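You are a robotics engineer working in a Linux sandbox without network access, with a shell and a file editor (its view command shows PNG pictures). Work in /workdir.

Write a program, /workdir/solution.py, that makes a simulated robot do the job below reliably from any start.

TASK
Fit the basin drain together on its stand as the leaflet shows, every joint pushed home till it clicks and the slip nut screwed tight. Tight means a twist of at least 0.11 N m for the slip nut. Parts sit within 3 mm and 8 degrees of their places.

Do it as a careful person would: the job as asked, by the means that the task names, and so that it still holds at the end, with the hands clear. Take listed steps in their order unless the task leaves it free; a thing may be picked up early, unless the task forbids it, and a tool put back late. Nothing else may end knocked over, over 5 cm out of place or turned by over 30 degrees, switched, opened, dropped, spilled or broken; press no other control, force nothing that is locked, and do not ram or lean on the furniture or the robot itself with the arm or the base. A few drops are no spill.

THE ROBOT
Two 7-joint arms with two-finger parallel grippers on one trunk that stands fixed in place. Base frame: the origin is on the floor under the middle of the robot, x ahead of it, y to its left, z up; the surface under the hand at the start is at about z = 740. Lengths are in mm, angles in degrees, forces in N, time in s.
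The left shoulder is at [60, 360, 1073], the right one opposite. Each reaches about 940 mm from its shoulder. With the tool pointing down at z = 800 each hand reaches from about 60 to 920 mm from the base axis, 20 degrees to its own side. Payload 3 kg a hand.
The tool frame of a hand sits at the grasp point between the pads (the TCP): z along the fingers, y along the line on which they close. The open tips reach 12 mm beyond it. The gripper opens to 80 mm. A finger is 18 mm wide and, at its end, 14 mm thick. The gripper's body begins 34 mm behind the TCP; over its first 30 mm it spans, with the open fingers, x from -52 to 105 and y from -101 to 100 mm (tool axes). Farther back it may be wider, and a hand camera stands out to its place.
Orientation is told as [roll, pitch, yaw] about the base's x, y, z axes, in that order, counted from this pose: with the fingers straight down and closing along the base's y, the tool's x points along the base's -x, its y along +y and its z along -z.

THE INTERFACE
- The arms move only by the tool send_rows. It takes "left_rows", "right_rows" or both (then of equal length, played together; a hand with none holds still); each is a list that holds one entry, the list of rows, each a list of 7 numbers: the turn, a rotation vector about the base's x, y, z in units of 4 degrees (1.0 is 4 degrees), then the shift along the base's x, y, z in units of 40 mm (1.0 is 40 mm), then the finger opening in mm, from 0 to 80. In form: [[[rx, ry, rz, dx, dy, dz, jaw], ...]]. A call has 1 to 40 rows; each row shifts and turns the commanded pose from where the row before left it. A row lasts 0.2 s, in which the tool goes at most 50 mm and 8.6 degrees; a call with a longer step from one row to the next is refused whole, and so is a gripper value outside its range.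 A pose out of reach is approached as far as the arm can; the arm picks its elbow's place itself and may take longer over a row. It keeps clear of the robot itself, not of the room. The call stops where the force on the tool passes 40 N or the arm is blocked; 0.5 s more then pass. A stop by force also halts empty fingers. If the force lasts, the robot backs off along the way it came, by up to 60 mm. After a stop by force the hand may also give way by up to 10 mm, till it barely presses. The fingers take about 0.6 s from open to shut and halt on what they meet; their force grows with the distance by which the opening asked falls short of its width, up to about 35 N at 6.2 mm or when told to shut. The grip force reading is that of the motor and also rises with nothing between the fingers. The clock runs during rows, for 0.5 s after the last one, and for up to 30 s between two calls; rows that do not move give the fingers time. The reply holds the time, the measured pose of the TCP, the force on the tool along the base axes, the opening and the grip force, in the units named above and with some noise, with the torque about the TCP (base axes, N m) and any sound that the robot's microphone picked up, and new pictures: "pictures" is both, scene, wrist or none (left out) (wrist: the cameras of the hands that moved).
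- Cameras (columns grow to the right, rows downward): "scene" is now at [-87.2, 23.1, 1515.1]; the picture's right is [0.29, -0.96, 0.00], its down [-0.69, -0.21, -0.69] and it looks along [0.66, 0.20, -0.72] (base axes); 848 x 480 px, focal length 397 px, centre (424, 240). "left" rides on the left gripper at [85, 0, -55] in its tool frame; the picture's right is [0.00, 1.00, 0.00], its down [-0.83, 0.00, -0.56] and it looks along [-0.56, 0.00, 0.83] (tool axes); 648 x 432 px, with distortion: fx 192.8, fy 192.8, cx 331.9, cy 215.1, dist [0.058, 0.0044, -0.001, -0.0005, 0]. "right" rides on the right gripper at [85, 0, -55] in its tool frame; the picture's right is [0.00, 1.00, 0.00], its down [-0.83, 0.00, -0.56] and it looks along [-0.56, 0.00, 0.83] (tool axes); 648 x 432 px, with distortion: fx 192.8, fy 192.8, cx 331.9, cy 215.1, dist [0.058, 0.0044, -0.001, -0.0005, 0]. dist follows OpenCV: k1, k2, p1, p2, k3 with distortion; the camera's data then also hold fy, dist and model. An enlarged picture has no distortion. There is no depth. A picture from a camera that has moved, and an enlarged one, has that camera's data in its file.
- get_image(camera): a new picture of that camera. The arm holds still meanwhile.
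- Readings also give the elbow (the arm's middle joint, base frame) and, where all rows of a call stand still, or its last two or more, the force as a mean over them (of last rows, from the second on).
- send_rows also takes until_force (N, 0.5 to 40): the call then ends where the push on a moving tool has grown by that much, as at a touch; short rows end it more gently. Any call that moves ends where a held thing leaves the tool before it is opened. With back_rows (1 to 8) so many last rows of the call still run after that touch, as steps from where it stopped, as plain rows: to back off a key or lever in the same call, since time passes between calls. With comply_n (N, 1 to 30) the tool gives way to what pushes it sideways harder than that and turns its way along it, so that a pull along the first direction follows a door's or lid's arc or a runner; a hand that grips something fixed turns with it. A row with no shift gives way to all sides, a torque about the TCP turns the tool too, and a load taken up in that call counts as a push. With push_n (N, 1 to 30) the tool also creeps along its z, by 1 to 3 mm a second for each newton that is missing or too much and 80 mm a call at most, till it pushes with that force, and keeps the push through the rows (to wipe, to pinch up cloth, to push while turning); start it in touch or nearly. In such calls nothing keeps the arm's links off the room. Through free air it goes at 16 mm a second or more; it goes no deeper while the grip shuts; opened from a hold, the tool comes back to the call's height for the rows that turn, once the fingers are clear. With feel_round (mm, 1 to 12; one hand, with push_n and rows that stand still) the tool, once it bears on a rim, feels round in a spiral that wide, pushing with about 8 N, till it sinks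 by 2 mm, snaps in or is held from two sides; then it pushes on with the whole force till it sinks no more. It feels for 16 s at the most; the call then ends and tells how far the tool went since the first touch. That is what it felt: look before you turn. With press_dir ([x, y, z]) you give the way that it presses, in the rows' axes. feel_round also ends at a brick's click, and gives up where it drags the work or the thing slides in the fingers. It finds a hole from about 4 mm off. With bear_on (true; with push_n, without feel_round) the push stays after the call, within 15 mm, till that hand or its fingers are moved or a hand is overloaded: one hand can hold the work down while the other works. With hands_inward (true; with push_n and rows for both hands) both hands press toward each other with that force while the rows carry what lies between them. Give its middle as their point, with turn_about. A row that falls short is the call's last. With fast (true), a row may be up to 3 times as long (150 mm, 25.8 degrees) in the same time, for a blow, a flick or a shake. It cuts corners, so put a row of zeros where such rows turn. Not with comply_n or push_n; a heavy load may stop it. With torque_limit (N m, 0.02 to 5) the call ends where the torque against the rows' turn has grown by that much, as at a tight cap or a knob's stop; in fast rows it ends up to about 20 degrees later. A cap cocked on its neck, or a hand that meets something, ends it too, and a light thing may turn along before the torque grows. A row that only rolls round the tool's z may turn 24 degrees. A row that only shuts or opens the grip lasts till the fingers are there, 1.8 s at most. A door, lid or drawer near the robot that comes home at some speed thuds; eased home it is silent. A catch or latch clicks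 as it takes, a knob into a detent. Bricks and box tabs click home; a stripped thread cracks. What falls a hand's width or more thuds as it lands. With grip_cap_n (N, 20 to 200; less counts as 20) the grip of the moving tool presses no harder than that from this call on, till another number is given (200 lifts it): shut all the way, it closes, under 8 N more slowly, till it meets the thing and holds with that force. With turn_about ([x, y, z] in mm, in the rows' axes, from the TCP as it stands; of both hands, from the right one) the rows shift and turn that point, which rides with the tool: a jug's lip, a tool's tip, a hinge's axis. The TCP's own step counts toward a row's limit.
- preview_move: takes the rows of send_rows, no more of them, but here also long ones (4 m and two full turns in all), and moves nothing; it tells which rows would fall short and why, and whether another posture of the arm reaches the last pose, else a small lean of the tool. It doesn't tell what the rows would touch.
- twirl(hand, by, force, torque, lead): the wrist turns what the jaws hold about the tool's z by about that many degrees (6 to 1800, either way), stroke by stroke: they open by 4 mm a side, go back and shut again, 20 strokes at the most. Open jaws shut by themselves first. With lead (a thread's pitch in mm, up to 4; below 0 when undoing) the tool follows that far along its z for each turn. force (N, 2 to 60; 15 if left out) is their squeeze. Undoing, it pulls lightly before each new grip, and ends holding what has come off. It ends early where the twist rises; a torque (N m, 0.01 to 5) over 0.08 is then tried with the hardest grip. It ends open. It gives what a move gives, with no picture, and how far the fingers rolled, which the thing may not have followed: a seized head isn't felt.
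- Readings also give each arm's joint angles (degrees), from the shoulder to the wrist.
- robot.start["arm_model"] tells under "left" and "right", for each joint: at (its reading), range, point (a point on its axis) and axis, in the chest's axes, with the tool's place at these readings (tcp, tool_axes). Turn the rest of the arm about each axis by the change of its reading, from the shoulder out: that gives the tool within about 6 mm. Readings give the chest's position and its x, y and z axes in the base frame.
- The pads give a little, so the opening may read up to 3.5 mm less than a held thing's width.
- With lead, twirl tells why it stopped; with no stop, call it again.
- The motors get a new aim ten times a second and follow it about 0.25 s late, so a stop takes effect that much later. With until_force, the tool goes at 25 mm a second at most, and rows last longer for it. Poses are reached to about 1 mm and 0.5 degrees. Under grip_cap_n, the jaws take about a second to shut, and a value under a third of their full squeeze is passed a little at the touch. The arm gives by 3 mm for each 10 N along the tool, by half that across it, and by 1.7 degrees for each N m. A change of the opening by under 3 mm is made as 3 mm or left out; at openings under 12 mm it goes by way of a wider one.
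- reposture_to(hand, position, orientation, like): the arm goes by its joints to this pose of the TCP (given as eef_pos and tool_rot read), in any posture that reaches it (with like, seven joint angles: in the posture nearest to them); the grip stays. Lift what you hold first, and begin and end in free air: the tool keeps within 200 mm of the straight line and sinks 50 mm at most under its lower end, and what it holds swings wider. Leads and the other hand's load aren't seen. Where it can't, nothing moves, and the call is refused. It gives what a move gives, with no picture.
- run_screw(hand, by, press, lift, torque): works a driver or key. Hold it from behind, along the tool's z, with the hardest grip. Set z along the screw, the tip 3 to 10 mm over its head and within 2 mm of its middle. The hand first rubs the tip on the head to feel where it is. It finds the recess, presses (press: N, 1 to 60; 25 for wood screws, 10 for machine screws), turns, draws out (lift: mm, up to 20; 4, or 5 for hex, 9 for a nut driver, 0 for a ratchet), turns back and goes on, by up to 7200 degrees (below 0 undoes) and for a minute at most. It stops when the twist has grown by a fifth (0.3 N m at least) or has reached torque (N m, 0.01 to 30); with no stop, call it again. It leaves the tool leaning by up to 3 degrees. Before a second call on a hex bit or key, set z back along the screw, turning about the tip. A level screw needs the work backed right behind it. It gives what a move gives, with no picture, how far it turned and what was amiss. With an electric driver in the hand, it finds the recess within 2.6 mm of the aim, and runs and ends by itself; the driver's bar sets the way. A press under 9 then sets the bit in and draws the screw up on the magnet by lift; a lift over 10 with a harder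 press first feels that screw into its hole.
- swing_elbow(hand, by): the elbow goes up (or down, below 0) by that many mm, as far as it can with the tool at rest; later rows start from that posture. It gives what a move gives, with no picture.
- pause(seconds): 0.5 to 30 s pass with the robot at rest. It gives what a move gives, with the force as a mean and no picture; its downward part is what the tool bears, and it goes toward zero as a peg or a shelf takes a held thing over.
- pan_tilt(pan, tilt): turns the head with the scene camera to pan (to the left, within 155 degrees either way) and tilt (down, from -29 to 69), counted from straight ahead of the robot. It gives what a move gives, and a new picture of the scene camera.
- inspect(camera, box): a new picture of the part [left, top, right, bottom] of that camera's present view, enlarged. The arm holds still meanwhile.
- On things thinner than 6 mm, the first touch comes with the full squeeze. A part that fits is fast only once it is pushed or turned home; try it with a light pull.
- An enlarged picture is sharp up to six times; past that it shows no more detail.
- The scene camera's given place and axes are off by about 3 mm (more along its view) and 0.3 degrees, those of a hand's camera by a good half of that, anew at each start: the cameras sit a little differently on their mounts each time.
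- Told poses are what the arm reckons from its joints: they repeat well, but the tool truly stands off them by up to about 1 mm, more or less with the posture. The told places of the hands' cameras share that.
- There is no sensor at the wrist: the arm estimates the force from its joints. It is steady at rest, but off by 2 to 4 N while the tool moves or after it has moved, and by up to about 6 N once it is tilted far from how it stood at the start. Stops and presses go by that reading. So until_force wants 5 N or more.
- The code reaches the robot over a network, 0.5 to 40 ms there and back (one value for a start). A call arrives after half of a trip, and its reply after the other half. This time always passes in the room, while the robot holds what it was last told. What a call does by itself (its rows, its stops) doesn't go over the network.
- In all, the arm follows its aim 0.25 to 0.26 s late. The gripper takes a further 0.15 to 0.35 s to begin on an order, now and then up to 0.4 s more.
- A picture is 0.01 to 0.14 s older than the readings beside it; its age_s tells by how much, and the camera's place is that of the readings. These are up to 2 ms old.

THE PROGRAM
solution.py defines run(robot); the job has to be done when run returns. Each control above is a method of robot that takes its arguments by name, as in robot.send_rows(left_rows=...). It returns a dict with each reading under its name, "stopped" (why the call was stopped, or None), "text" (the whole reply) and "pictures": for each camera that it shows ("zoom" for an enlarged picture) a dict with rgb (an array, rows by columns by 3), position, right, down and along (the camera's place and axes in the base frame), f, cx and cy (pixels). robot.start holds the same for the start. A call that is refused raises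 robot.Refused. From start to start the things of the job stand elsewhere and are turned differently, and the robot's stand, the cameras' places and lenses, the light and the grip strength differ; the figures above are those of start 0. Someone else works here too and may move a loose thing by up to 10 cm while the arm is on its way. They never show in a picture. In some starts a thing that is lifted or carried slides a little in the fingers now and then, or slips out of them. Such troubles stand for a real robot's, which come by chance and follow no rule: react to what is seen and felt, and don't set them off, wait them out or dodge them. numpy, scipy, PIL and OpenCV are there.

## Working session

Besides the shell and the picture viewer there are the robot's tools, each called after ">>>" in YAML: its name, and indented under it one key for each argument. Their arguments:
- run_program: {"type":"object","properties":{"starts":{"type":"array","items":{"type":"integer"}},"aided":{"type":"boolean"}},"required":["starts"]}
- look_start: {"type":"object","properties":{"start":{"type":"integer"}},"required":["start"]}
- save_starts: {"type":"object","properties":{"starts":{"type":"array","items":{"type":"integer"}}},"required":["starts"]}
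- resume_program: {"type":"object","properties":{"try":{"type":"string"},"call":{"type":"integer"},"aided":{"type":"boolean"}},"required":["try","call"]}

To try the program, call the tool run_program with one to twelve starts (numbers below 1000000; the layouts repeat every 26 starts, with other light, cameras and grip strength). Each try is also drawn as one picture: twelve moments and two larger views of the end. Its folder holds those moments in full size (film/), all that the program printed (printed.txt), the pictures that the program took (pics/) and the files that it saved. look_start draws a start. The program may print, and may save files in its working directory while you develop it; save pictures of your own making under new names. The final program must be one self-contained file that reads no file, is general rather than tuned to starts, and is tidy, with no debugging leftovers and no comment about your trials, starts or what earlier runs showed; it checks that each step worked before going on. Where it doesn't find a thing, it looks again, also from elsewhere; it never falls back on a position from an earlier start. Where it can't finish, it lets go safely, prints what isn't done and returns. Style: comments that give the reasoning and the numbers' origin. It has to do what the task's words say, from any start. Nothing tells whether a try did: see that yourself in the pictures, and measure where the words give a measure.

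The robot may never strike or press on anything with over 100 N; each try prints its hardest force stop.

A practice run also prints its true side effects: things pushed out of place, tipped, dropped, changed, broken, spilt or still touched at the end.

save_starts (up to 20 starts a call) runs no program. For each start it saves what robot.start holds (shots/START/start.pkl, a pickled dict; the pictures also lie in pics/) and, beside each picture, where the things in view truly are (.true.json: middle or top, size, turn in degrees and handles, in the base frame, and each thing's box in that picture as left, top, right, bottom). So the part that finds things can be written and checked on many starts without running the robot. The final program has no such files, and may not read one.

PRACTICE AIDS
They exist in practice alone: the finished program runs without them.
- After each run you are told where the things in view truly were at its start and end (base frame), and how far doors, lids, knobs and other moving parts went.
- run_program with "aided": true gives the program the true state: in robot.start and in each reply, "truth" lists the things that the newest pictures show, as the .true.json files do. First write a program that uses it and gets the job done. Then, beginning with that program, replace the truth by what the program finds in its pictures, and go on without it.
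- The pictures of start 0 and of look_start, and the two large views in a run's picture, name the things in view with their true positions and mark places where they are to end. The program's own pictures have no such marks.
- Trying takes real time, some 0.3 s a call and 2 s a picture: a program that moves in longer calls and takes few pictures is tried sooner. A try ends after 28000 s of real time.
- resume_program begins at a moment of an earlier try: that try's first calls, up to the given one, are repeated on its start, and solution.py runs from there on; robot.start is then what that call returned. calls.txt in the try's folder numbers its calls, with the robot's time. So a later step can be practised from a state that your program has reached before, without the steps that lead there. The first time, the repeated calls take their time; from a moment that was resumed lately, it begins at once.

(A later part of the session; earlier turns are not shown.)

```bash
cd /workdir/dev; cat a_geom.py
```

```text
"""Fit the basin drain together on its stand, in the order of the leaflet.

Lengths are in mm, angles in degrees, forces in N.  A pose is a 4 x 4 matrix in the base frame.
"""
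import contextlib
import functools

import cv2
import numpy as np
from scipy.spatial.distance import cdist
from scipy.spatial.transform import Rotation

EX, EY, EZ = np.eye(3)
BENCH_Z = 740.0
TOOL_DOWN = np.diag([-1.0, 1.0, -1.0])  # the tool's axes at roll = pitch = yaw = 0


# ------------------------------------------------------------------------------------------ poses

def pose(R=np.eye(3), p=(0.0, 0.0, 0.0)):
    T = np.eye(4)
    T[:3, :3], T[:3, 3] = R, p
    return T


def shift(p):
    return pose(p=p)


def turn(axis, angle, about=np.zeros(3)):
    R = Rotation.from_rotvec(np.asarray(axis) * angle, degrees=True).as_matrix()
    return pose(R, about - R @ about)


def moved(T, d):
    """T (one pose or many) shifted by d in the base frame."""
    T = T.copy()
    T[..., :3, 3] += d
    return T


def place(T, P):
    """The points P, given in the frame T (one pose or many), in the base frame."""
    return P @ np.swapaxes(T[..., :3, :3], -1, -2) + T[..., None, :3, 3]


def unit(v):
    return v / (np.linalg.norm(v, axis=-1, keepdims=True) + 1e-12)


def square_to(a):
    """Two unit vectors square to a and to each other."""
    u = unit(np.cross(a, EX if abs(a[0]) < 0.9 else EY))
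    return u, np.cross(a, u)


def between(a, b):
    return float(np.degrees(np.arctan2(np.linalg.norm(np.cross(a, b)), a @ b)))


def gap(A, B):
    """The shift and the rotation vector that take the pose A to B."""
    return B[:3, 3] - A[:3, 3], Rotation.from_matrix(B[:3, :3] @ A[:3, :3].T).as_rotvec(degrees=True)


def heading(v):
    return float(np.degrees(np.arctan2(v[1], v[0])))


inv = np.linalg.inv
norm = np.linalg.norm


# ----------------------------------------------------------------------------------------- shapes

class Shape:
    """A union of cylinders and boxes, with the edges that a camera can see on it."""

    def __init__(self):
        self.rods = np.zeros((0, 9))   # middle, axis, half length, radius, bore
        self.boxes = []                # pose, half sizes
        self.edges = np.zeros((0, 6))  # a point on a sharp edge, the edge's direction
        self.limbs = np.zeros((0, 7))  # a point on the axis of a round stretch, that axis, radius

    def ring(self, middle, axis, radius):
        t = np.linspace(0, 2 * np.pi, int(max(10, 1.5 * radius)), endpoint=False)
        u, v = square_to(axis)
        out = np.outer(np.cos(t), u) + np.outer(np.sin(t), v)
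        self.edges = np.vstack([self.edges, np.hstack([middle + radius * out, np.cross(axis, out)])])
        return self

    def lines(self, *corners, shut=True, step=6.0):
        corners = np.array(corners, float)
        for a, b in zip(corners, np.roll(corners, -1, 0) if shut else corners[1:]):
            n = int(norm(b - a) / step)
            points = a + np.outer((np.arange(n) + 0.5) / n, b - a)
            self.edges = np.vstack([self.edges, np.hstack([points, np.tile(unit(b - a), (n, 1))])])
        return self

    def rings(self, *levels):
        """Rings round the z axis, each given as (z, radius)."""
        for z, radius in levels:
            self.ring(z * EZ, EZ, radius)
        return self

    def tube(self, axis, start, end, radius, at=(0.0, 0.0, 0.0), rims=True, bore=0.0):
        """A cylinder along axis through the point at; one can see through its bore."""
        at = np.array(at, float)
        self.rods = np.vstack([self.rods, [*(at + axis * (start + end) / 2), *axis, (end - start) / 2, radius, bore]])
        n = max(1, int((end - start) / 4))
        for s in start + (end - start) * (np.arange(n) + 0.5) / n:
            self.limbs = np.vstack([self.limbs, [*(at + axis * s), *axis, radius]])
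        for s in (start, end) if rims else ():
            self.ring(at + axis * s, axis, radius)
        return self

    def bend(self, middle, u, v, sweep, angle, radius):
        """A pipe on an arc of radius sweep that starts at middle + sweep * u and turns toward v."""
        def station(t):
            return middle + sweep * (np.cos(t) * u + np.sin(t) * v), np.cos(t) * v - np.sin(t) * u

        for t in np.radians(np.arange(7.5, angle, 15.0)):  # thinner, so as not to hide the true outline
            p, a = station(t)
            self.rods = np.vstack([self.rods, [*p, *a, 0.14 * sweep, radius - 0.5, 0]])
        for t in np.radians(np.arange(3.0, angle, 6.0)):
            p, a = station(t)
            self.limbs = np.vstack([self.limbs, [*p, *a, radius]])
        return self

    def box(self, low, high):
        low, high = np.array(low, float), np.array(high, float)
        self.boxes = self.boxes + [(shift((low + high) / 2), (high - low) / 2)]
        return self

    def at(self, T):
        """This shape, put at the pose T."""
        s = Shape()
        for name in ('rods', 'edges', 'limbs'):
            a = getattr(self, name)
            setattr(s, name, np.hstack([place(T, a[:, :3]), a[:, 3:6] @ T[:3, :3].T, a[:, 6:]]))
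        s.boxes = [(T @ B, half) for B, half in self.boxes]
        return s

    def __add__(self, other):
        s = Shape()
        for name in ('rods', 'edges', 'limbs'):
            setattr(s, name, np.vstack([getattr(self, name), getattr(other, name)]))
        s.boxes = self.boxes + other.boxes
        return s

    def hulls(self, n=16):
        """For each cylinder and box, points whose convex hull it is."""
        t = np.linspace(0, 2 * np.pi, n, endpoint=False)
        out = []
        for rod in self.rods:
            u, v = square_to(rod[3:6])
            circle = rod[:3] + rod[7] * (np.outer(np.cos(t), u) + np.outer(np.sin(t), v))
            out.append(np.vstack([circle - rod[3:6] * rod[6], circle + rod[3:6] * rod[6]]))
        signs = np.array([[i, j, k] for i in (-1, 1) for j in (-1, 1) for k in (-1, 1)])
        return out + [place(B, signs * half) for B, half in self.boxes]

    def skin(self):
        """Points spread over the surface: the hulls, and a circle half way along each long cylinder."""
        hulls = self.hulls(10)
        return np.vstack(hulls + [(hull[:10] + hull[10:]) / 2 for hull, rod in zip(hulls, self.rods) if rod[6] > 20])

    def distance(self, P):
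        """How far the points P (n x 3) lie outside the shape; below 0 inside."""
        d = np.full(len(P), 1e3)
        if len(self.rods):
            c, a = self.rods[:, :3], self.rods[:, 3:6]
            z = P @ a.T - (c * a).sum(1)
            out = np.sqrt(np.maximum((P * P).sum(1)[:, None] - 2 * P @ c.T + (c * c).sum(1) - z * z, 0)) - self.rods[:, 7]
            z = np.abs(z) - self.rods[:, 6]
            d = (np.hypot(np.maximum(out, 0), np.maximum(z, 0)) + np.minimum(np.maximum(out, z), 0)).min(1)
        for B, half in self.boxes:
            q = np.abs((P - B[:3, 3]) @ B[:3, :3]) - half
            d = np.minimum(d, norm(np.maximum(q, 0), axis=1) + np.minimum(q.max(1), 0))
        return d

    def hides(self, P, eye):
        """Which of the points P the shape hides from the eye (0.2 mm is pared off, so not its own edges)."""
        ray = eye - P
        hidden = np.zeros(len(P), bool)
        if len(self.rods):
            a, half, r = self.rods[:, 3:6], self.rods[:, 6] - 0.2, self.rods[:, 7] - 0.2
            w = P[:, None] - self.rods[:, :3]
            z, dz = (w * a).sum(2), ray @ a.T + 1e-9
            A = (ray * ray).sum(1)[:, None] - dz * dz + 1e-9
            B = (w * ray[:, None]).sum(2) - z * dz
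            C = (w * w).sum(2) - z * z  # along the ray, the squared distance from the axis is A t t + 2 B t + C
            disc = B * B - A * (C - r * r)
            root = np.sqrt(np.maximum(disc, 0))
            t0, t1 = (-half - z) / dz, (half - z) / dz
            enter = np.maximum(np.maximum((-B - root) / A, np.minimum(t0, t1)), 0)
            leave = np.minimum(np.minimum((-B + root) / A, np.maximum(t0, t1)), 1)
            widest = np.maximum(enter * (A * enter + 2 * B), leave * (A * leave + 2 * B)) + C
            hidden = ((disc > 0) & (enter < leave) & (widest > (self.rods[:, 8] + 0.2) ** 2)).any(1)
        for B, half in self.boxes:
            q, d = (P - B[:3, 3]) @ B[:3, :3], ray @ B[:3, :3] + 1e-9
            t0, t1 = (0.2 - half - q) / d, (half - 0.2 - q) / d
            hidden |= np.maximum(np.minimum(t0, t1).max(1), 0) < np.minimum(np.maximum(t0, t1).min(1), 1)
        return hidden

    def outline(self, eye):
        """The edge points seen from the eye, and at each the direction across its edge and the line of sight."""
        c, a, r = self.limbs[:, :3], self.limbs[:, 3:6], self.limbs[:, 6:]
        w = eye - c
        w = w - a * (w * a).sum(1, keepdims=True)
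        k = np.minimum(r / (norm(w, axis=1, keepdims=True) + 1e-9), 1)
        toward, side = k * unit(w), np.sqrt(1 - k * k) * np.cross(a, unit(w))
        sharp = self.edges[:, :3]
        P = np.vstack([sharp, c + r * (toward + side), c + r * (toward - side)])
        across = np.vstack([unit(np.cross(self.edges[:, 3:], sharp - eye)), toward + side, toward - side])
        seen = ~self.hides(P, eye)
        return P[seen], across[seen]


# ------------------------------------------------------------------------------------------ parts
# All sizes were measured in enlarged pictures of the hands' cameras.

HUB, SOCKET = 28.3, 18.0  # a fitting's outer radius, and how deep a pipe sits in it


class Part:
    """shape, face (what of it bears its colour) and rests (its ways to lie or stand) are in the part's own frame.

    holds: where the pads can take it, as (point, axis, width).  A round part looks the same when
    spun about its z, a reversible one also when turned end for end.
    """

    def __init__(self, shape, colour, holds, rests, is_round=True, reversible=False, face=None):
        self.shape, self.colour, self.holds, self.face = shape, colour, holds, face or shape
        self.is_round, self.reversible = is_round, reversible
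        self.skin = self.face.skin()
        self.middle = (self.skin.min(0) + self.skin.max(0)) / 2
        self.size = float(norm(shape.skin() - self.middle, axis=1).max())
        self.rests = []
        for rest in rests:  # on the bench, with its middle over the origin
            low = min(place(rest, h)[:, 2].min() for h in shape.hulls(48))
            x, y, _ = rest[:3, :3] @ self.middle
            self.rests.append(shift([-x, -y, BENCH_Z - low]) @ rest)

    def nearest(self, T, near):
        """Of the poses in which the part looks as at T, the one that is turned least from near."""
        if not self.is_round:
            return T
        was, now = near[:3, 2], T[:3, 2] * (-1 if self.reversible and T[:3, 2] @ near[:3, 2] < 0 else 1)
        axis = unit(np.cross(was, now) + 1e-9 * near[:3, 0])
        return pose(turn(axis, between(was, now))[:3, :3] @ near[:3, :3], T[:3, 3])

    def lies(self, step):
        """Its rests, each turned about the vertical in steps of that many degrees as far as that makes a difference."""
        out = []
        for rest in self.rests:
            span = step if self.is_round and abs(rest[2, 2]) > 0.9 else 180 if self.reversible else 360
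            out.append(np.array([turn(EZ, a) @ rest for a in np.linspace(0, span, round(span / step), endpoint=False)]))
        return out


UPRIGHT, UPSIDE_DOWN, ON_SIDE, ON_OTHER_SIDE = np.eye(4), turn(EX, 180), turn(EX, 90), turn(EX, -90)
ANY_WAY = [UPRIGHT, UPSIDE_DOWN, ON_SIDE]


def make_pipe(length, colour):
    h = length / 2
    shape = Shape().tube(EZ, -h + 1.2, h - 1.2, 24.13, bore=20.2)
    for side in (-1, 1):  # the band's edge, and the chamfered end
        shape.rings((8 * side, 24.18), (h * side, 22.8), (h * side, 20.2))
    spots = sorted({side * (h - back) for side in (-1, 1) for back in (13, 22, 34) if back < h})
    return Part(shape, colour, [(z * EZ, EZ, 48.0) for z in spots], [UPRIGHT, ON_SIDE], reversible=True)


def make_tee():
    """z runs up the stack and x along the branch, which sweeps down into it, as the leaflet's arrow does."""
    shape = Shape().tube(EZ, -33, 33, 25.5, rims=False).bend(np.array([40.0, 0, -32]), EZ, -EX, 39.2, 90, 24.1)
    shape.tube(EZ, -55, -33, HUB).tube(EZ, 33, 55, HUB).tube(EX, 40, 62, HUB, at=7.2 * EZ)
    shape.ring(-55 * EZ, EZ, 24.6).ring(55 * EZ, EZ, 24.6).ring(np.array([62, 0, 7.2]), EX, 24.6)
    holds = [(z * EZ, EZ, 2 * HUB) for z in (46, 53, -46)] + [(np.array([52, 0, 7.2]), EX, 2 * HUB), (7 * EZ, EZ, 51.0)]
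    return Part(shape, 'black', holds, [UPRIGHT, ON_SIDE, ON_OTHER_SIDE, UPSIDE_DOWN, turn(EY, 90)], is_round=False)


def make_trap():
    """The origin is the middle of the outlet's mouth, x leads into it, z is up when it is fitted."""
    down, up = 49.3 * EX, 117.0 * EX
    shape = Shape().tube(EX, 0, 21.7, HUB).ring(np.zeros(3), EX, 24.6)
    shape.bend(np.array([20.6, 0, -28.7]), EZ, EX, 28.7, 90, 24.2).tube(EZ, -70.2, -28.7, 24.2, at=down, rims=False)
    shape.tube(EZ, -69.5, -55.5, 27.9, at=down).bend(np.array([83.15, 0, -70.2]), -EX, -EZ, 33.85, 180, 24.2)
    shape.tube(EZ, -70.2, -43.8, 24.2, at=up, rims=False).tube(EZ, -43.8, -22.1, HUB, at=up).ring(up - 22.1 * EZ, EZ, 24.6)
    return Part(shape, 'black', [(9 * EX, EX, 2 * HUB)], [ON_OTHER_SIDE, ON_SIDE], is_round=False)


FLANGE = Shape().tube(EZ, 20.5, 26, 51.8).tube(EZ, 26, 47, 28.5).ring(47 * EZ, EZ, 24.3)


def make_stand(fitted=Shape()):
    """The origin lies on the bench under the flange, x runs along the board."""
    board = Shape().box([-70, -65, 0], [275, 65, 20]).lines([-70, -65, 20], [275, -65, 20], [275, 65, 20], [-70, 65, 20])
    for x, y in ((30, 30), (30, -30), (-30, 30), (-30, -30)):  # the washers
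        board.ring(np.array([x, y, 27.0]), EZ, 5.3)
    return Part(FLANGE + board + fitted, 'black', [], [UPRIGHT], face=FLANGE)


def make_leaflet():
    """A 420 x 297 sheet that leans back on an easel; the origin is the middle of its foot.

    It is found by its lower part, as its top is out of the pictures.
    """
    lean = turn(EY, 27)
    sheet = Shape().box([0, -210, 0], [1, 210, 120]).lines([0, -210, 120], [0, -210, 0], [0, 210, 0], [0, 210, 120], shut=False)
    easel = Shape().box([1, -210, 16], [30, 210, 297]).at(lean).box([60, -210, 0], [193, 210, 110])
    return Part(sheet.at(lean) + easel, 'grey', [], [UPRIGHT], is_round=False, face=sheet.at(lean))


def make_adapter():
    """From the bottom up: the ledge on which the tailpiece stops, the spigot, the collar and the thread."""
    shape = Shape().tube(EZ, 0, 6.4, 22.5, rims=False, bore=14.2).rings((0, 14.2), (6.4, 14.2), (6.4, 16.35))
    shape.limbs = shape.limbs[:0]
    shape.tube(EZ, 1.2, 19.7, 24.1, bore=16.4).tube(EZ, 19.7, 31.2, 27.3, bore=16.4)
    shape.tube(EZ, 31.2, 45.5, 21.8, rims=False, bore=16.4).rings((46, 19.8), (46, 17.8), (44.2, 16.35))
    holds = [(z * EZ, EZ, 54.6) for z in (29.5, 31.5)] + [(z * EZ, EZ, 42.8) for z in (43.5, 45.5)]
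    return Part(shape, 'black', holds, ANY_WAY)


def make_cap():
    """It has a seam below its chamfered top."""
    shape = Shape().tube(EZ, 0, 19.5, 27.6).ring(0 * EZ, EZ, 24.3).ring(16.3 * EZ, EZ, 27.6).ring(20.2 * EZ, EZ, 26.8)
    return Part(shape, 'orange', [(z * EZ, EZ, 55.2) for z in (6, 14)], ANY_WAY)


PARTS = {
    'stand': make_stand(),
    'leaflet': make_leaflet(),
    'medium pipe': make_pipe(76, 'yellow'),
    'tee': make_tee(),
    'long pipe': make_pipe(100, 'blue'),
    'trap': make_trap(),
    'adapter': make_adapter(),
    'tailpiece': Part(Shape().tube(EZ, -55, 55, 16.0, bore=13.7).rings((-55, 13.7), (55, 13.7)), 'chrome',
                      [(z * EZ, EZ, 32.0) for z in (-40, -25, 25, 40)], [UPRIGHT, ON_SIDE], reversible=True),
    'slip nut': Part(Shape().tube(EZ, 0, 15.8, 26.7).ring(15.8 * EZ, EZ, 16.7).ring(0 * EZ, EZ, 21.7), 'white',
                     [(z * EZ, EZ, 54.0) for z in (2.3, 13.5)], ANY_WAY),
    'short pipe': make_pipe(58, 'green'),
    'cap': make_cap(),
}
```

```bash
cd /workdir/dev; cat d_plan.py
```

```text
# --------------------------------------------------------------------------------------- planning

class Joint:
    """A part's seat in the stand's frame, the way it goes there, onto what, and how far it is from first touch to home."""

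    def __init__(self, seat, way, onto, depth=SOCKET, clicks=True):
        self.seat, self.way, self.onto, self.depth, self.clicks, self.level = seat, way, onto, depth, clicks, way[2] == 0

    def mouth(self, part):
        """The point of the joint's axis at which the part's leading end first touches."""
        return self.seat[:3, 3] + self.way * ((part.skin @ self.seat[:3, :3].T @ self.way).max() - self.depth)


# In the leaflet's order.  Each seat follows from the one before, the parts' lengths and the depth of a socket.
JOINTS = {
    'medium pipe': Joint(shift([0, 0, 67]), -EZ, 'stand'),
    'tee': Joint(shift([0, 0, 142]), -EZ, 'medium pipe'),
    'long pipe': Joint(shift([94, 0, 149.2]) @ turn(EY, 90), -EX, 'tee'),
    'trap': Joint(shift([126, 0, 149.2]), -EX, 'long pipe'),
    'adapter': Joint(shift([243, 0, 109.1]), -EZ, 'trap'),
    'tailpiece': Joint(shift([243, 0, 170]), -EZ, 'adapter', 40, clicks=False),
    'slip nut': Joint(shift([243, 0, 190]), -EZ, 'tailpiece', 22, clicks=False),  # from there it falls onto the thread
    'short pipe': Joint(shift([0, 0, 208]), -EZ, 'tee'),
    'cap': Joint(shift([0, 0, 221]), -EZ, 'short pipe', 16),
}
NUT_LOOSE = shift([243, 0, 150])  # where the nut comes to rest on the thread
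NUT_PITCH, NUT_TRAVEL = 2.2, 6.5  # it seats after three turns
NUT_AHEAD, NUT_OPEN = 4.0, 64.0   # the pads' middle lies that far beyond the TCP; the opening clears the ribs by 4.5 mm
ASTRIDE = 22.0    # with that opening the fingertips sit astride a part that lies, and on the rim of one that stands
STAND_OFF = 22.0  # between two parts while the hand looks at their joint
HOVER = 85.0      # the hand looks at a part from this far back: there its camera's axis meets the fingers'
LEAN = 100.0      # how far from straight down the fingers may point
SECOND_GRASP = 2.5  # what putting a part down in between costs; 1 is about a joint at the end of its range
SLACK = 2.5       # what a plan may be off when its part has been measured again
GIVE = 15.0       # to push with 30 N an arm has to aim that far beyond home, as it gives, and so does one that holds the stand
BACK_OFF = 50.0   # then the fingers are clear of what they let go

# Where to feel for a joint, which takes a part that is up to 0.9 mm off: spots 1.25 mm apart, the likeliest first.
# The first number is along the camera's line of sight, where it errs half as much again as across it.
TOUCHES = sorted((1.25 * np.array([i + j / 2, 0.87 * j]) for i in range(-6, 7) for j in range(-3, 4)),
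                 key=lambda spot: norm(spot / [1.5, 1]))[:36]


def backed(T, by):
    return T @ shift(-by * EZ)


def open_for(width):
    return min(80.0, width + 20.0)


def balls_at(T, balls):
    return np.concatenate([place(T, balls[:, :3]), np.broadcast_to(balls[:, 3:], (len(T), len(balls), 1))], 2)


class Balls:
    """An arm in one posture, as a thing in the other's way."""

    def __init__(self, balls):
        self.middles, self.radii = balls[:, :3], balls[:, 3]

    def skin(self):
        return np.vstack([self.middles - self.radii[:, None], self.middles + self.radii[:, None]])

    def distance(self, P):
        return (cdist(P, self.middles) - self.radii).min(1)


class Room:
    """What an arm must keep clear of: things (Shape or Balls), the wall on the left, and the bench.

    slack: how much of the room wanted may be given up.
    """

    def __init__(self, things, wall=np.inf, slack=0.0, floor=BENCH_Z):
        self.wall, self.slack, self.floor = wall, slack, floor - slack
        self.things = [(thing, skin.min(0), skin.max(0)) for thing in things for skin in [thing.skin()]]

    def clearance(self, balls):
        """For n sets of balls (n x m x 4), the room that each has; what is over 30 mm is not told apart."""
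        P, r = balls[..., :3].reshape(-1, 3), balls[..., 3].ravel()
        room = np.minimum(self.wall - P[:, 1] - r, 30)
        lowest, highest = np.ascontiguousarray(P.T - r - 30), np.ascontiguousarray(P.T + r + 30)
        for thing, low, high in self.things:
            near = np.flatnonzero((lowest < high[:, None]).all(0) & (highest > low[:, None]).all(0))
            room[near] = np.minimum(room[near], thing.distance(P[near]) - r[near])
        room = np.minimum(room + self.slack, 5 * (P[:, 2] - r - self.floor))  # the bench's height is surer than the rest
        return room.reshape(balls.shape[:2]).min(1)

    def around(self, T, balls):
        """The room that the balls have when carried to each of the poses T; in batches, to spare the memory."""
        return np.concatenate([self.clearance(balls_at(some, balls)) for some in np.array_split(T, 1 + len(T) // 100)])


class Grasps:
    """All ways to hold a part, as the tool's poses in its frame, and the widths.

    Grasps of one kind differ only by a spin or a reversal that leaves the part looking the same.
    """

    def __init__(self, part):
        # The pads' middle is 4 mm beyond the TCP.  The trap has only one hold, and lies far out: it needs more choice.
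        step, backs = (7.5, (4, 9)) if part is PARTS['trap'] else (15, (3,))
        steps = np.arange(0, 360, step)
        poses, widths, touches, alone = [], [], [], Room([part.shape], floor=-np.inf)
        for point, axis, width in part.holds:
            y = square_to(axis)[0]
            first = pose(np.column_stack([np.cross(y, axis), y, axis]), point)
            tools = np.array([first @ turn(EZ, a) for a in steps])[:, None] @ np.array([turn(EY, a) for a in steps])
            tools = np.array([backed(tools, back) for back in backs]).reshape(-1, 4, 4)
            for back, opening in ((0, width + 2), (0, open_for(width)), (20, open_for(width)), (40, open_for(width))):
                tools = tools[alone.around(backed(tools, back), hand_balls(opening)) > 0]
            poses.append(tools)
            widths += [width] * len(tools)
            line = point + np.outer(np.arange(-15.5, 16), axis)
            line = place(inv(tools), line[part.shape.distance(line + (width / 2 - 1) * y) < 0])
            touches.append((np.abs(line[..., ::2] - [0, 4]) < 9).all(2).sum(1))
        self.poses, self.widths = np.concatenate(poses), np.array(widths)
        self.risks = 1.5 * ramp(np.concatenate(touches), 13, 8)  # a pad that touches along less than 13 mm may lose the part
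        sight = unit(part.middle - place(self.poses, HAND_CAMERA[None])[:, 0])
        slant = np.degrees(np.arccos(np.abs(sight[:, 2])))
        self.risks += 1.5 * ramp(slant, 33, 20)  # seen end on, it hardly shows how it leans
        self.kinds = np.arange(len(self.poses))
        self.alike = np.eye(4)[None]
        if part.is_round:
            traits = self.poses[:, 2] * (np.sign(self.poses[:, 2, 3:]) if part.reversible else 1)
            self.kinds = np.unique(np.round(traits, 2) + 0.0, axis=0, return_inverse=True)[1].ravel()
            self.alike = np.array([turn(EZ, a) @ end for a in steps for end in [UPRIGHT, UPSIDE_DOWN][:1 + part.reversible]])

    def by_kind(self, costs):
        """The least cost of each kind, along the last axis."""
        best = np.full((self.kinds.max() + 1, *costs.shape[:-1]), np.inf)
        np.minimum.at(best, self.kinds, costs.T)
        return best.T

    def over_bench(self, T):
        """Which grasps the bench itself allows on the part at T."""
        tools = T @ self.poses
        clear = Room([]).around(tools, hand_balls(open_for(self.widths.min()))) > 0
        return clear & (-tools[:, 2, 2] > np.cos(np.radians(LEAN)))


@functools.cache
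def grasps_of(name):
    return Grasps(PARTS[name])


@functools.cache
def load_balls(part):
    """Points on the part, some 10 mm apart at the least."""
    skin = part.skin[np.unique(np.round(part.skin / 14), axis=0, return_index=True)[1]]
    return np.hstack([skin, np.zeros((len(skin), 1))])


def rate(arm, room, stations):
    """The cost of n ways of doing a thing (inf: can't be done), and the arm's posture at the first station of each.

    stations: the tool's poses (n x 4 x 4) and its balls, for each place that the hand goes through
    in straight moves.
    """
    down = -stations[0][0][:, 2, 2]
    costs, postures = np.full(len(down), np.inf), np.zeros((len(down), 7))
    live = np.flatnonzero(down > np.cos(np.radians(LEAN)))
    gaps = np.full(len(down), 30.0)
    for tools, balls in stations[::-1]:
        if len(live):
            gaps[live] = np.minimum(gaps[live], room.around(tools[live], balls))
            live = live[gaps[live] > 0]
    strain, Q = np.zeros(len(down)), None
    for tools, _ in stations:
        if not len(live):
            return costs, postures
        first = Q is None
        Q, reached = arm.solve(tools[live], Q)
        if first:
            postures[live] = Q
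        gaps[live] = np.minimum(gaps[live], room.clearance(arm.balls(Q)[1]))
        strain[live] = np.maximum(strain[live], arm.strain(Q)[0])
        good = reached & (gaps[live] > 0)
        live, Q = live[good], Q[good]
    whims = (stations[0][0][:, :3, :3] * arm.whim).sum((1, 2))
    costs[live] = (strain + 1.5 * np.exp(-gaps.clip(0) / 5) + 0.6 * (1 - down) + whims)[live]
    return costs, postures


def pick_stations(tools, width):
    """Looking, coming in, and lifted; putting a part down is the same backwards."""
    wide, shut = hand_balls(open_for(width)), hand_balls(width)
    return [(backed(tools, HOVER), wide), (backed(tools, HOVER / 2), wide), (tools, wide), (moved(tools, 40 * EZ), shut)]


def fit_stations(tools, width, way, depth):
    """Looking at the joint, half way, home, pushing, let go and backed off."""
    shut, loose = hand_balls(width - 1), hand_balls(width + 14)
    far = -(depth + STAND_OFF) * way
    return [(moved(tools, far), shut), (moved(tools, far / 2), shut), (tools, shut), (moved(tools, GIVE * way), shut[-3:]),
            (tools, loose), (backed(tools, BACK_OFF / 2), loose), (backed(tools, BACK_OFF), loose)]


def rate_grasps(arm, room, grasps, places, stations, tried=True):
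    """rate() for the grasps of a part (columns) at each of some places (rows)."""
    costs, postures = np.full((len(places), len(grasps.poses)), np.inf), np.zeros((len(places), len(grasps.poses), 7))
    for width in np.unique(grasps.widths):
        these = (grasps.widths == width) & tried
        tools = places[:, None] @ grasps.poses[these]
        found = rate(arm, room, stations(tools.reshape(-1, 4, 4), width))
        costs[:, these], postures[:, these] = found[0].reshape(tools.shape[:2]), found[1].reshape(*tools.shape[:2], 7)
    return costs + grasps.risks, postures


def spare_places(room, part, front):
    """For each of the part's rests, poses to put it down in: at the clearest spot of each strip of the bench."""
    spots = []
    for y in np.arange(-220, room.wall - 200, 150):
        grid = np.mgrid[front + part.size:800:15, y:y + 150:15, 0:1].reshape(3, -1).T
        free = np.min([shape.distance(grid + (BENCH_Z + 20) * EZ) for shape, _, _ in room.things], axis=0)
        spots.append(grid[(np.minimum(free, part.size + 80) - 0.12 * grid[:, 0]).argmax()])  # near is better than far
    for lies in part.lies(30):
        places = np.array([moved(lie, spot) for spot in spots for lie in lies])
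        yield places[room.around(moved(places, 8 * EZ), load_balls(part)) > 15]


def via_bench(arms, rooms, name, front, before, after):
    """Ways to put the part down and take it anew: the places, and for each hand the cost by place and kind of grasp.

    before, after: for each hand and kind of grasp, the cost up to the put-down, and from the new pick on.
    """
    part, grasps = PARTS[name], grasps_of(name)

    def at_places(hand, places, flat, elsewhere):
        """For some 30 of the kinds, spread over the cheaper ones: what they cost at each place, and elsewhere."""
        kinds = np.unique(grasps.kinds[flat & np.isfinite(elsewhere[grasps.kinds])])
        kinds = kinds[np.argsort(elsewhere[kinds])][:90]
        tried = flat & np.isin(grasps.kinds, kinds[::1 + len(kinds) // 35])
        return grasps.by_kind(rate_grasps(arms[hand], rooms[hand], grasps, places, pick_stations, tried)[0]) + elsewhere

    found, costs = [], {hand: [] for hand in arms}
    for rest, places in zip(part.rests, spare_places(rooms['left'], part, front)):
        flat = grasps.over_bench(rest)
        if any(np.isfinite(before[hand][grasps.kinds[flat]]).any() for hand in arms):
            onward = np.min([at_places(hand, places, flat, after[hand]).min(1) for hand in arms], axis=0)
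            onward += SECOND_GRASP + (part.is_round and abs(rest[2, 2]) < 0.9)  # on its side it may roll
            found.append(places[np.isfinite(onward)])
            for hand in arms:
                costs[hand].append(at_places(hand, found[-1], flat, before[hand]) + onward[np.isfinite(onward), None])
    nowhere = np.full((1, grasps.kinds.max() + 1), np.inf)
    return np.concatenate(found + [UPRIGHT[None]]), {hand: np.vstack(costs[hand] + [nowhere]) for hand in arms}


def plan_pick(arms, rooms, name, T, fit_costs, front):
    """Chooses how to take the part that lies at T: (hand, grasp, posture at the hover, poses to put it down in).

    fit_costs tells for each hand what it costs to fit the part in each kind of grasp.  Where no
    grasp serves both for taking and for fitting, the part is put down another way in between.
    """
    grasps = grasps_of(name)
    picks, postures = {}, {}
    for hand, arm in arms.items():
        (picks[hand],), (postures[hand],) = rate_grasps(arm, rooms[hand], grasps, T[None], pick_stations)
    takes = {hand: grasps.by_kind(picks[hand]) for hand in arms}
    if np.isinf(list(takes.values())).all():
        return None

    def by_way_of_bench(after):
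        places, costs = via_bench(arms, rooms, name, front, takes, after)
        return [(table.min(), hand, kind, places[np.argsort(table[:, kind])[:min(6, np.isfinite(table[:, kind]).sum())]])
                for hand, table in costs.items() for kind in [table.min(0).argmin()]]

    plans = [(costs.min(), hand, costs.argmin(), None) for hand in arms for costs in [takes[hand] + fit_costs[hand]]]
    if min(plan[0] for plan in plans) > SECOND_GRASP:
        plans += by_way_of_bench(fit_costs)
    if min(plan[0] for plan in plans) == np.inf:  # twice, then: the first time just to bring other grasps within reach
        anyhow = grasps.by_kind(np.where(grasps.over_bench(T), 0, np.inf))
        later = via_bench(arms, rooms, name, front, dict.fromkeys(arms, anyhow), fit_costs)[1]
        plans += by_way_of_bench({hand: later[hand].min(0) for hand in arms})
    cost, hand, kind, places = min(plans, key=lambda plan: plan[0])
    index = np.where(grasps.kinds == kind, picks[hand], np.inf).argmin()
    return None if np.isinf(cost) else (hand, index, postures[hand][index], places)


def plan_strokes(arms, rooms, centre):
    """Chooses how to turn the nut about the point centre: (hand, first pose of the tool, arc, posture at the hover).

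    The tailpiece stands 65 mm proud of the nut, and the gripper's body begins 34 mm behind the
    pads.  So the hand can't come from above and roll: it comes from the side and swings round.
    """
    tools = np.array([shift(centre) @ turn(EZ, a) @ pose(TOOL_DOWN) @ turn(EY, lean) @ shift(-NUT_AHEAD * EZ)
                      for lean in (-82, -74, -66, 66, 74, 82) for a in np.arange(0, 360, 7.5)])
    balls, plans = hand_balls(NUT_OPEN), []
    for hand, arm in arms.items():
        for arc in (90, 75, 60, 45, 30):
            swung = [turn(EZ, -a, centre) @ tools for a in range(0, arc + 1, 15)]
            path = [backed(tools, HOVER), backed(tools, HOVER / 2), *swung, *(moved(T, -NUT_TRAVEL * EZ) for T in swung[::-1])]
            costs, postures = rate(arm, rooms[hand], [(T, balls) for T in path])
            plans.append((costs.min() + 120 / arc, hand, tools[costs.argmin()], arc, postures[costs.argmin()]))
    cost, *plan = min(plans, key=lambda plan: plan[0])
    return None if np.isinf(cost) else plan


def plan_drag(arms, rooms, name, T, fit_costs, front):
    """Chooses how to draw the part at T to where it can be taken, with the fingertips pressing on it or just behind it.

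    Gives (hand, the tool's pose in the part's frame, the pull, posture at the hover).
    """
    part, grasps, balls = PARTS[name], grasps_of(name), hand_balls(ASTRIDE)
    middle, skin, alone = place(T, part.middle[None])[0], place(T, part.skin), Room([part.shape.at(T)], floor=BENCH_Z - 1)
    top = shift([*middle[:2], skin[:, 2].max()])
    on_top = np.array([top @ turn(EZ, a) @ pose(TOOL_DOWN) @ turn(EY, lean) @ turn(EZ, roll) @ shift(-13 * EZ)
                       for lean in (0, 15, 30, 42, 54, 66) for a in range(0, 360 if lean else 1, 15)
                       for roll in range(0, 360, 15)])
    easiest = {hand: on_top[np.argsort(rate(arm, rooms[hand], [(on_top, balls)])[0])[:50]] for hand, arm in arms.items()}

    def starts(hand, way):
        """Poses let down onto the part or the bench, and a cost: the tips should hook it from behind and from both sides."""
        behind = ((middle - skin) @ way).max()
        tools = np.concatenate([moved(easiest[hand], 16 * EZ - back * way) for back in (0, 0.7 * behind, behind + 14)])
        for drop in [8] * 12 + [4, 2, 1, 0.5]:
            tools = moved(tools, np.outer(alone.around(moved(tools, -drop * EZ), balls) > 0, -drop * EZ))
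        side = np.cross(EZ, way)
        ahead, *sides = (ramp(alone.around(moved(tools, 6 * d), balls), 0, -4) for d in (way, side, -side))
        return tools, 2 * (1 - ahead) + 1.5 * (1 - np.minimum(*sides))

    def room_at(poses):
        return rooms['left'].around(moved(poses, 8 * EZ), load_balls(part))

    def worth(end):
        """What taking the part costs there; where that can't be done yet, nearer and freer is better."""
        costs = [(min(norm(end[:2, 3] - arm.points[0, :2]) for arm in arms.values()) - room_at(end[None])[0]) / 20]
        for hand, arm in arms.items():
            takes = grasps.by_kind(rate_grasps(arm, rooms[hand], grasps, end[None], pick_stations)[0][0])
            costs.append((takes + np.minimum(fit_costs[hand], 2 * SECOND_GRASP)).min())
        return min(costs)

    plans = [(np.inf,)]
    for way in (turn(EZ, angle)[:3, 0] for angle in range(0, 360, 20)):
        starts_of = functools.cache(functools.partial(starts, way=way))
        for by in (35, 70, 120, 190):
            pull = by * way
            swept = np.array([moved(T, far * way) for far in range(by, 0, -15)])
            if room_at(swept).min() < min(room_at(T[None])[0] - 1, 4) or middle[0] + pull[0] < front + part.size / 2:
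                break
            then = functools.cache(functools.partial(worth, moved(T, pull)))
            for hand, arm in arms.items():
                tools, doubts = starts_of(hand)
                path = [moved(backed(tools, back), 20 * EZ) for back in (HOVER - 20, 0)]
                path += [moved(tools, far * way) for far in np.linspace(0, by, 2 + by // 20)] + [moved(tools, pull + 40 * EZ)]
                costs, postures = rate(arm, rooms[hand], [(poses, balls) for poses in path])
                costs += doubts + by / 100
                best = costs.argmin()
                if np.isfinite(costs[best]):
                    plans.append((costs[best] + then(), hand, inv(T) @ tools[best], pull, postures[best]))
            if plans[-1][0] < 12:  # the part can be taken there: no need to draw it farther
                break
    cost, *plan = min(plans, key=lambda plan: plan[0])
    return None if np.isinf(cost) else plan


def find_route(arm, room, start, goal, balls):
    """Postures that lead from start to goal by straight moves of the joints, or None.  balls: the hand and its load."""
    def sweep(Q):
        tools, links = arm.balls(Q)
        return tools[:, :3, 3], np.minimum(room.clearance(links), room.around(tools, balls))

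    ends, spare = sweep(np.array([start, goal]))

    def is_free(a, b):
        spots, gaps = sweep(np.linspace(a, b, 3 + int(np.abs(b - a).max() / 1.5)))
        # The room wanted, but near either end only what is there.
        return (gaps >= np.minimum((spare - 2 + wanted / 120 * cdist(spots, ends)).min(1), wanted)).all()

    def ways_out(q):
        """Postures that the arm gets to freely from q, each with a cost; straight up is cheapest."""
        T = arm.chain(q[None])[0][0]
        out = (T[:3, 3] - arm.points[0]) * [1, 1, 0]
        up = EZ - 0.3 * ramp(norm(out), 600, 720) * unit(out)  # a hand that is far out also has to come nearer
        steps = [by * up for by in (50, 110, 200)]
        steps += [by * way + height * up for way in (-T[:3, 2], -EX, EX, -EY, EY) for by, height in ((70, 70), (160, 30))]
        postures = arm.solve(np.array([moved(T, step) for step in steps]), q)[0]
        return [(0, q)] + [(step[2] + 3 * norm(step[:2]), p) for step, p in zip(steps, postures) if is_free(q, p)]

    scatter = np.random.default_rng(0)
    for wanted in (18, 8):
        if is_free(start, goal):
            return [goal]
        lasts = ways_out(goal)
        pairs = sorted(((h + k, a, b) for h, a in ways_out(start) for k, b in lasts), key=lambda pair: pair[0])
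        for _, a, b in pairs:
            if is_free(a, b):
                return [a, b, goal]
        for _ in range(150):
            _, a, b = pairs[scatter.integers(len(pairs))]
            detour = np.clip((a + b) / 2 + scatter.normal(0, 20, 7) - 15 * np.eye(7)[1], *arm.limits.T)  # the shoulder raised
            if is_free(a, detour) and is_free(detour, b):
                return [a, detour, b, goal]
    return None
```

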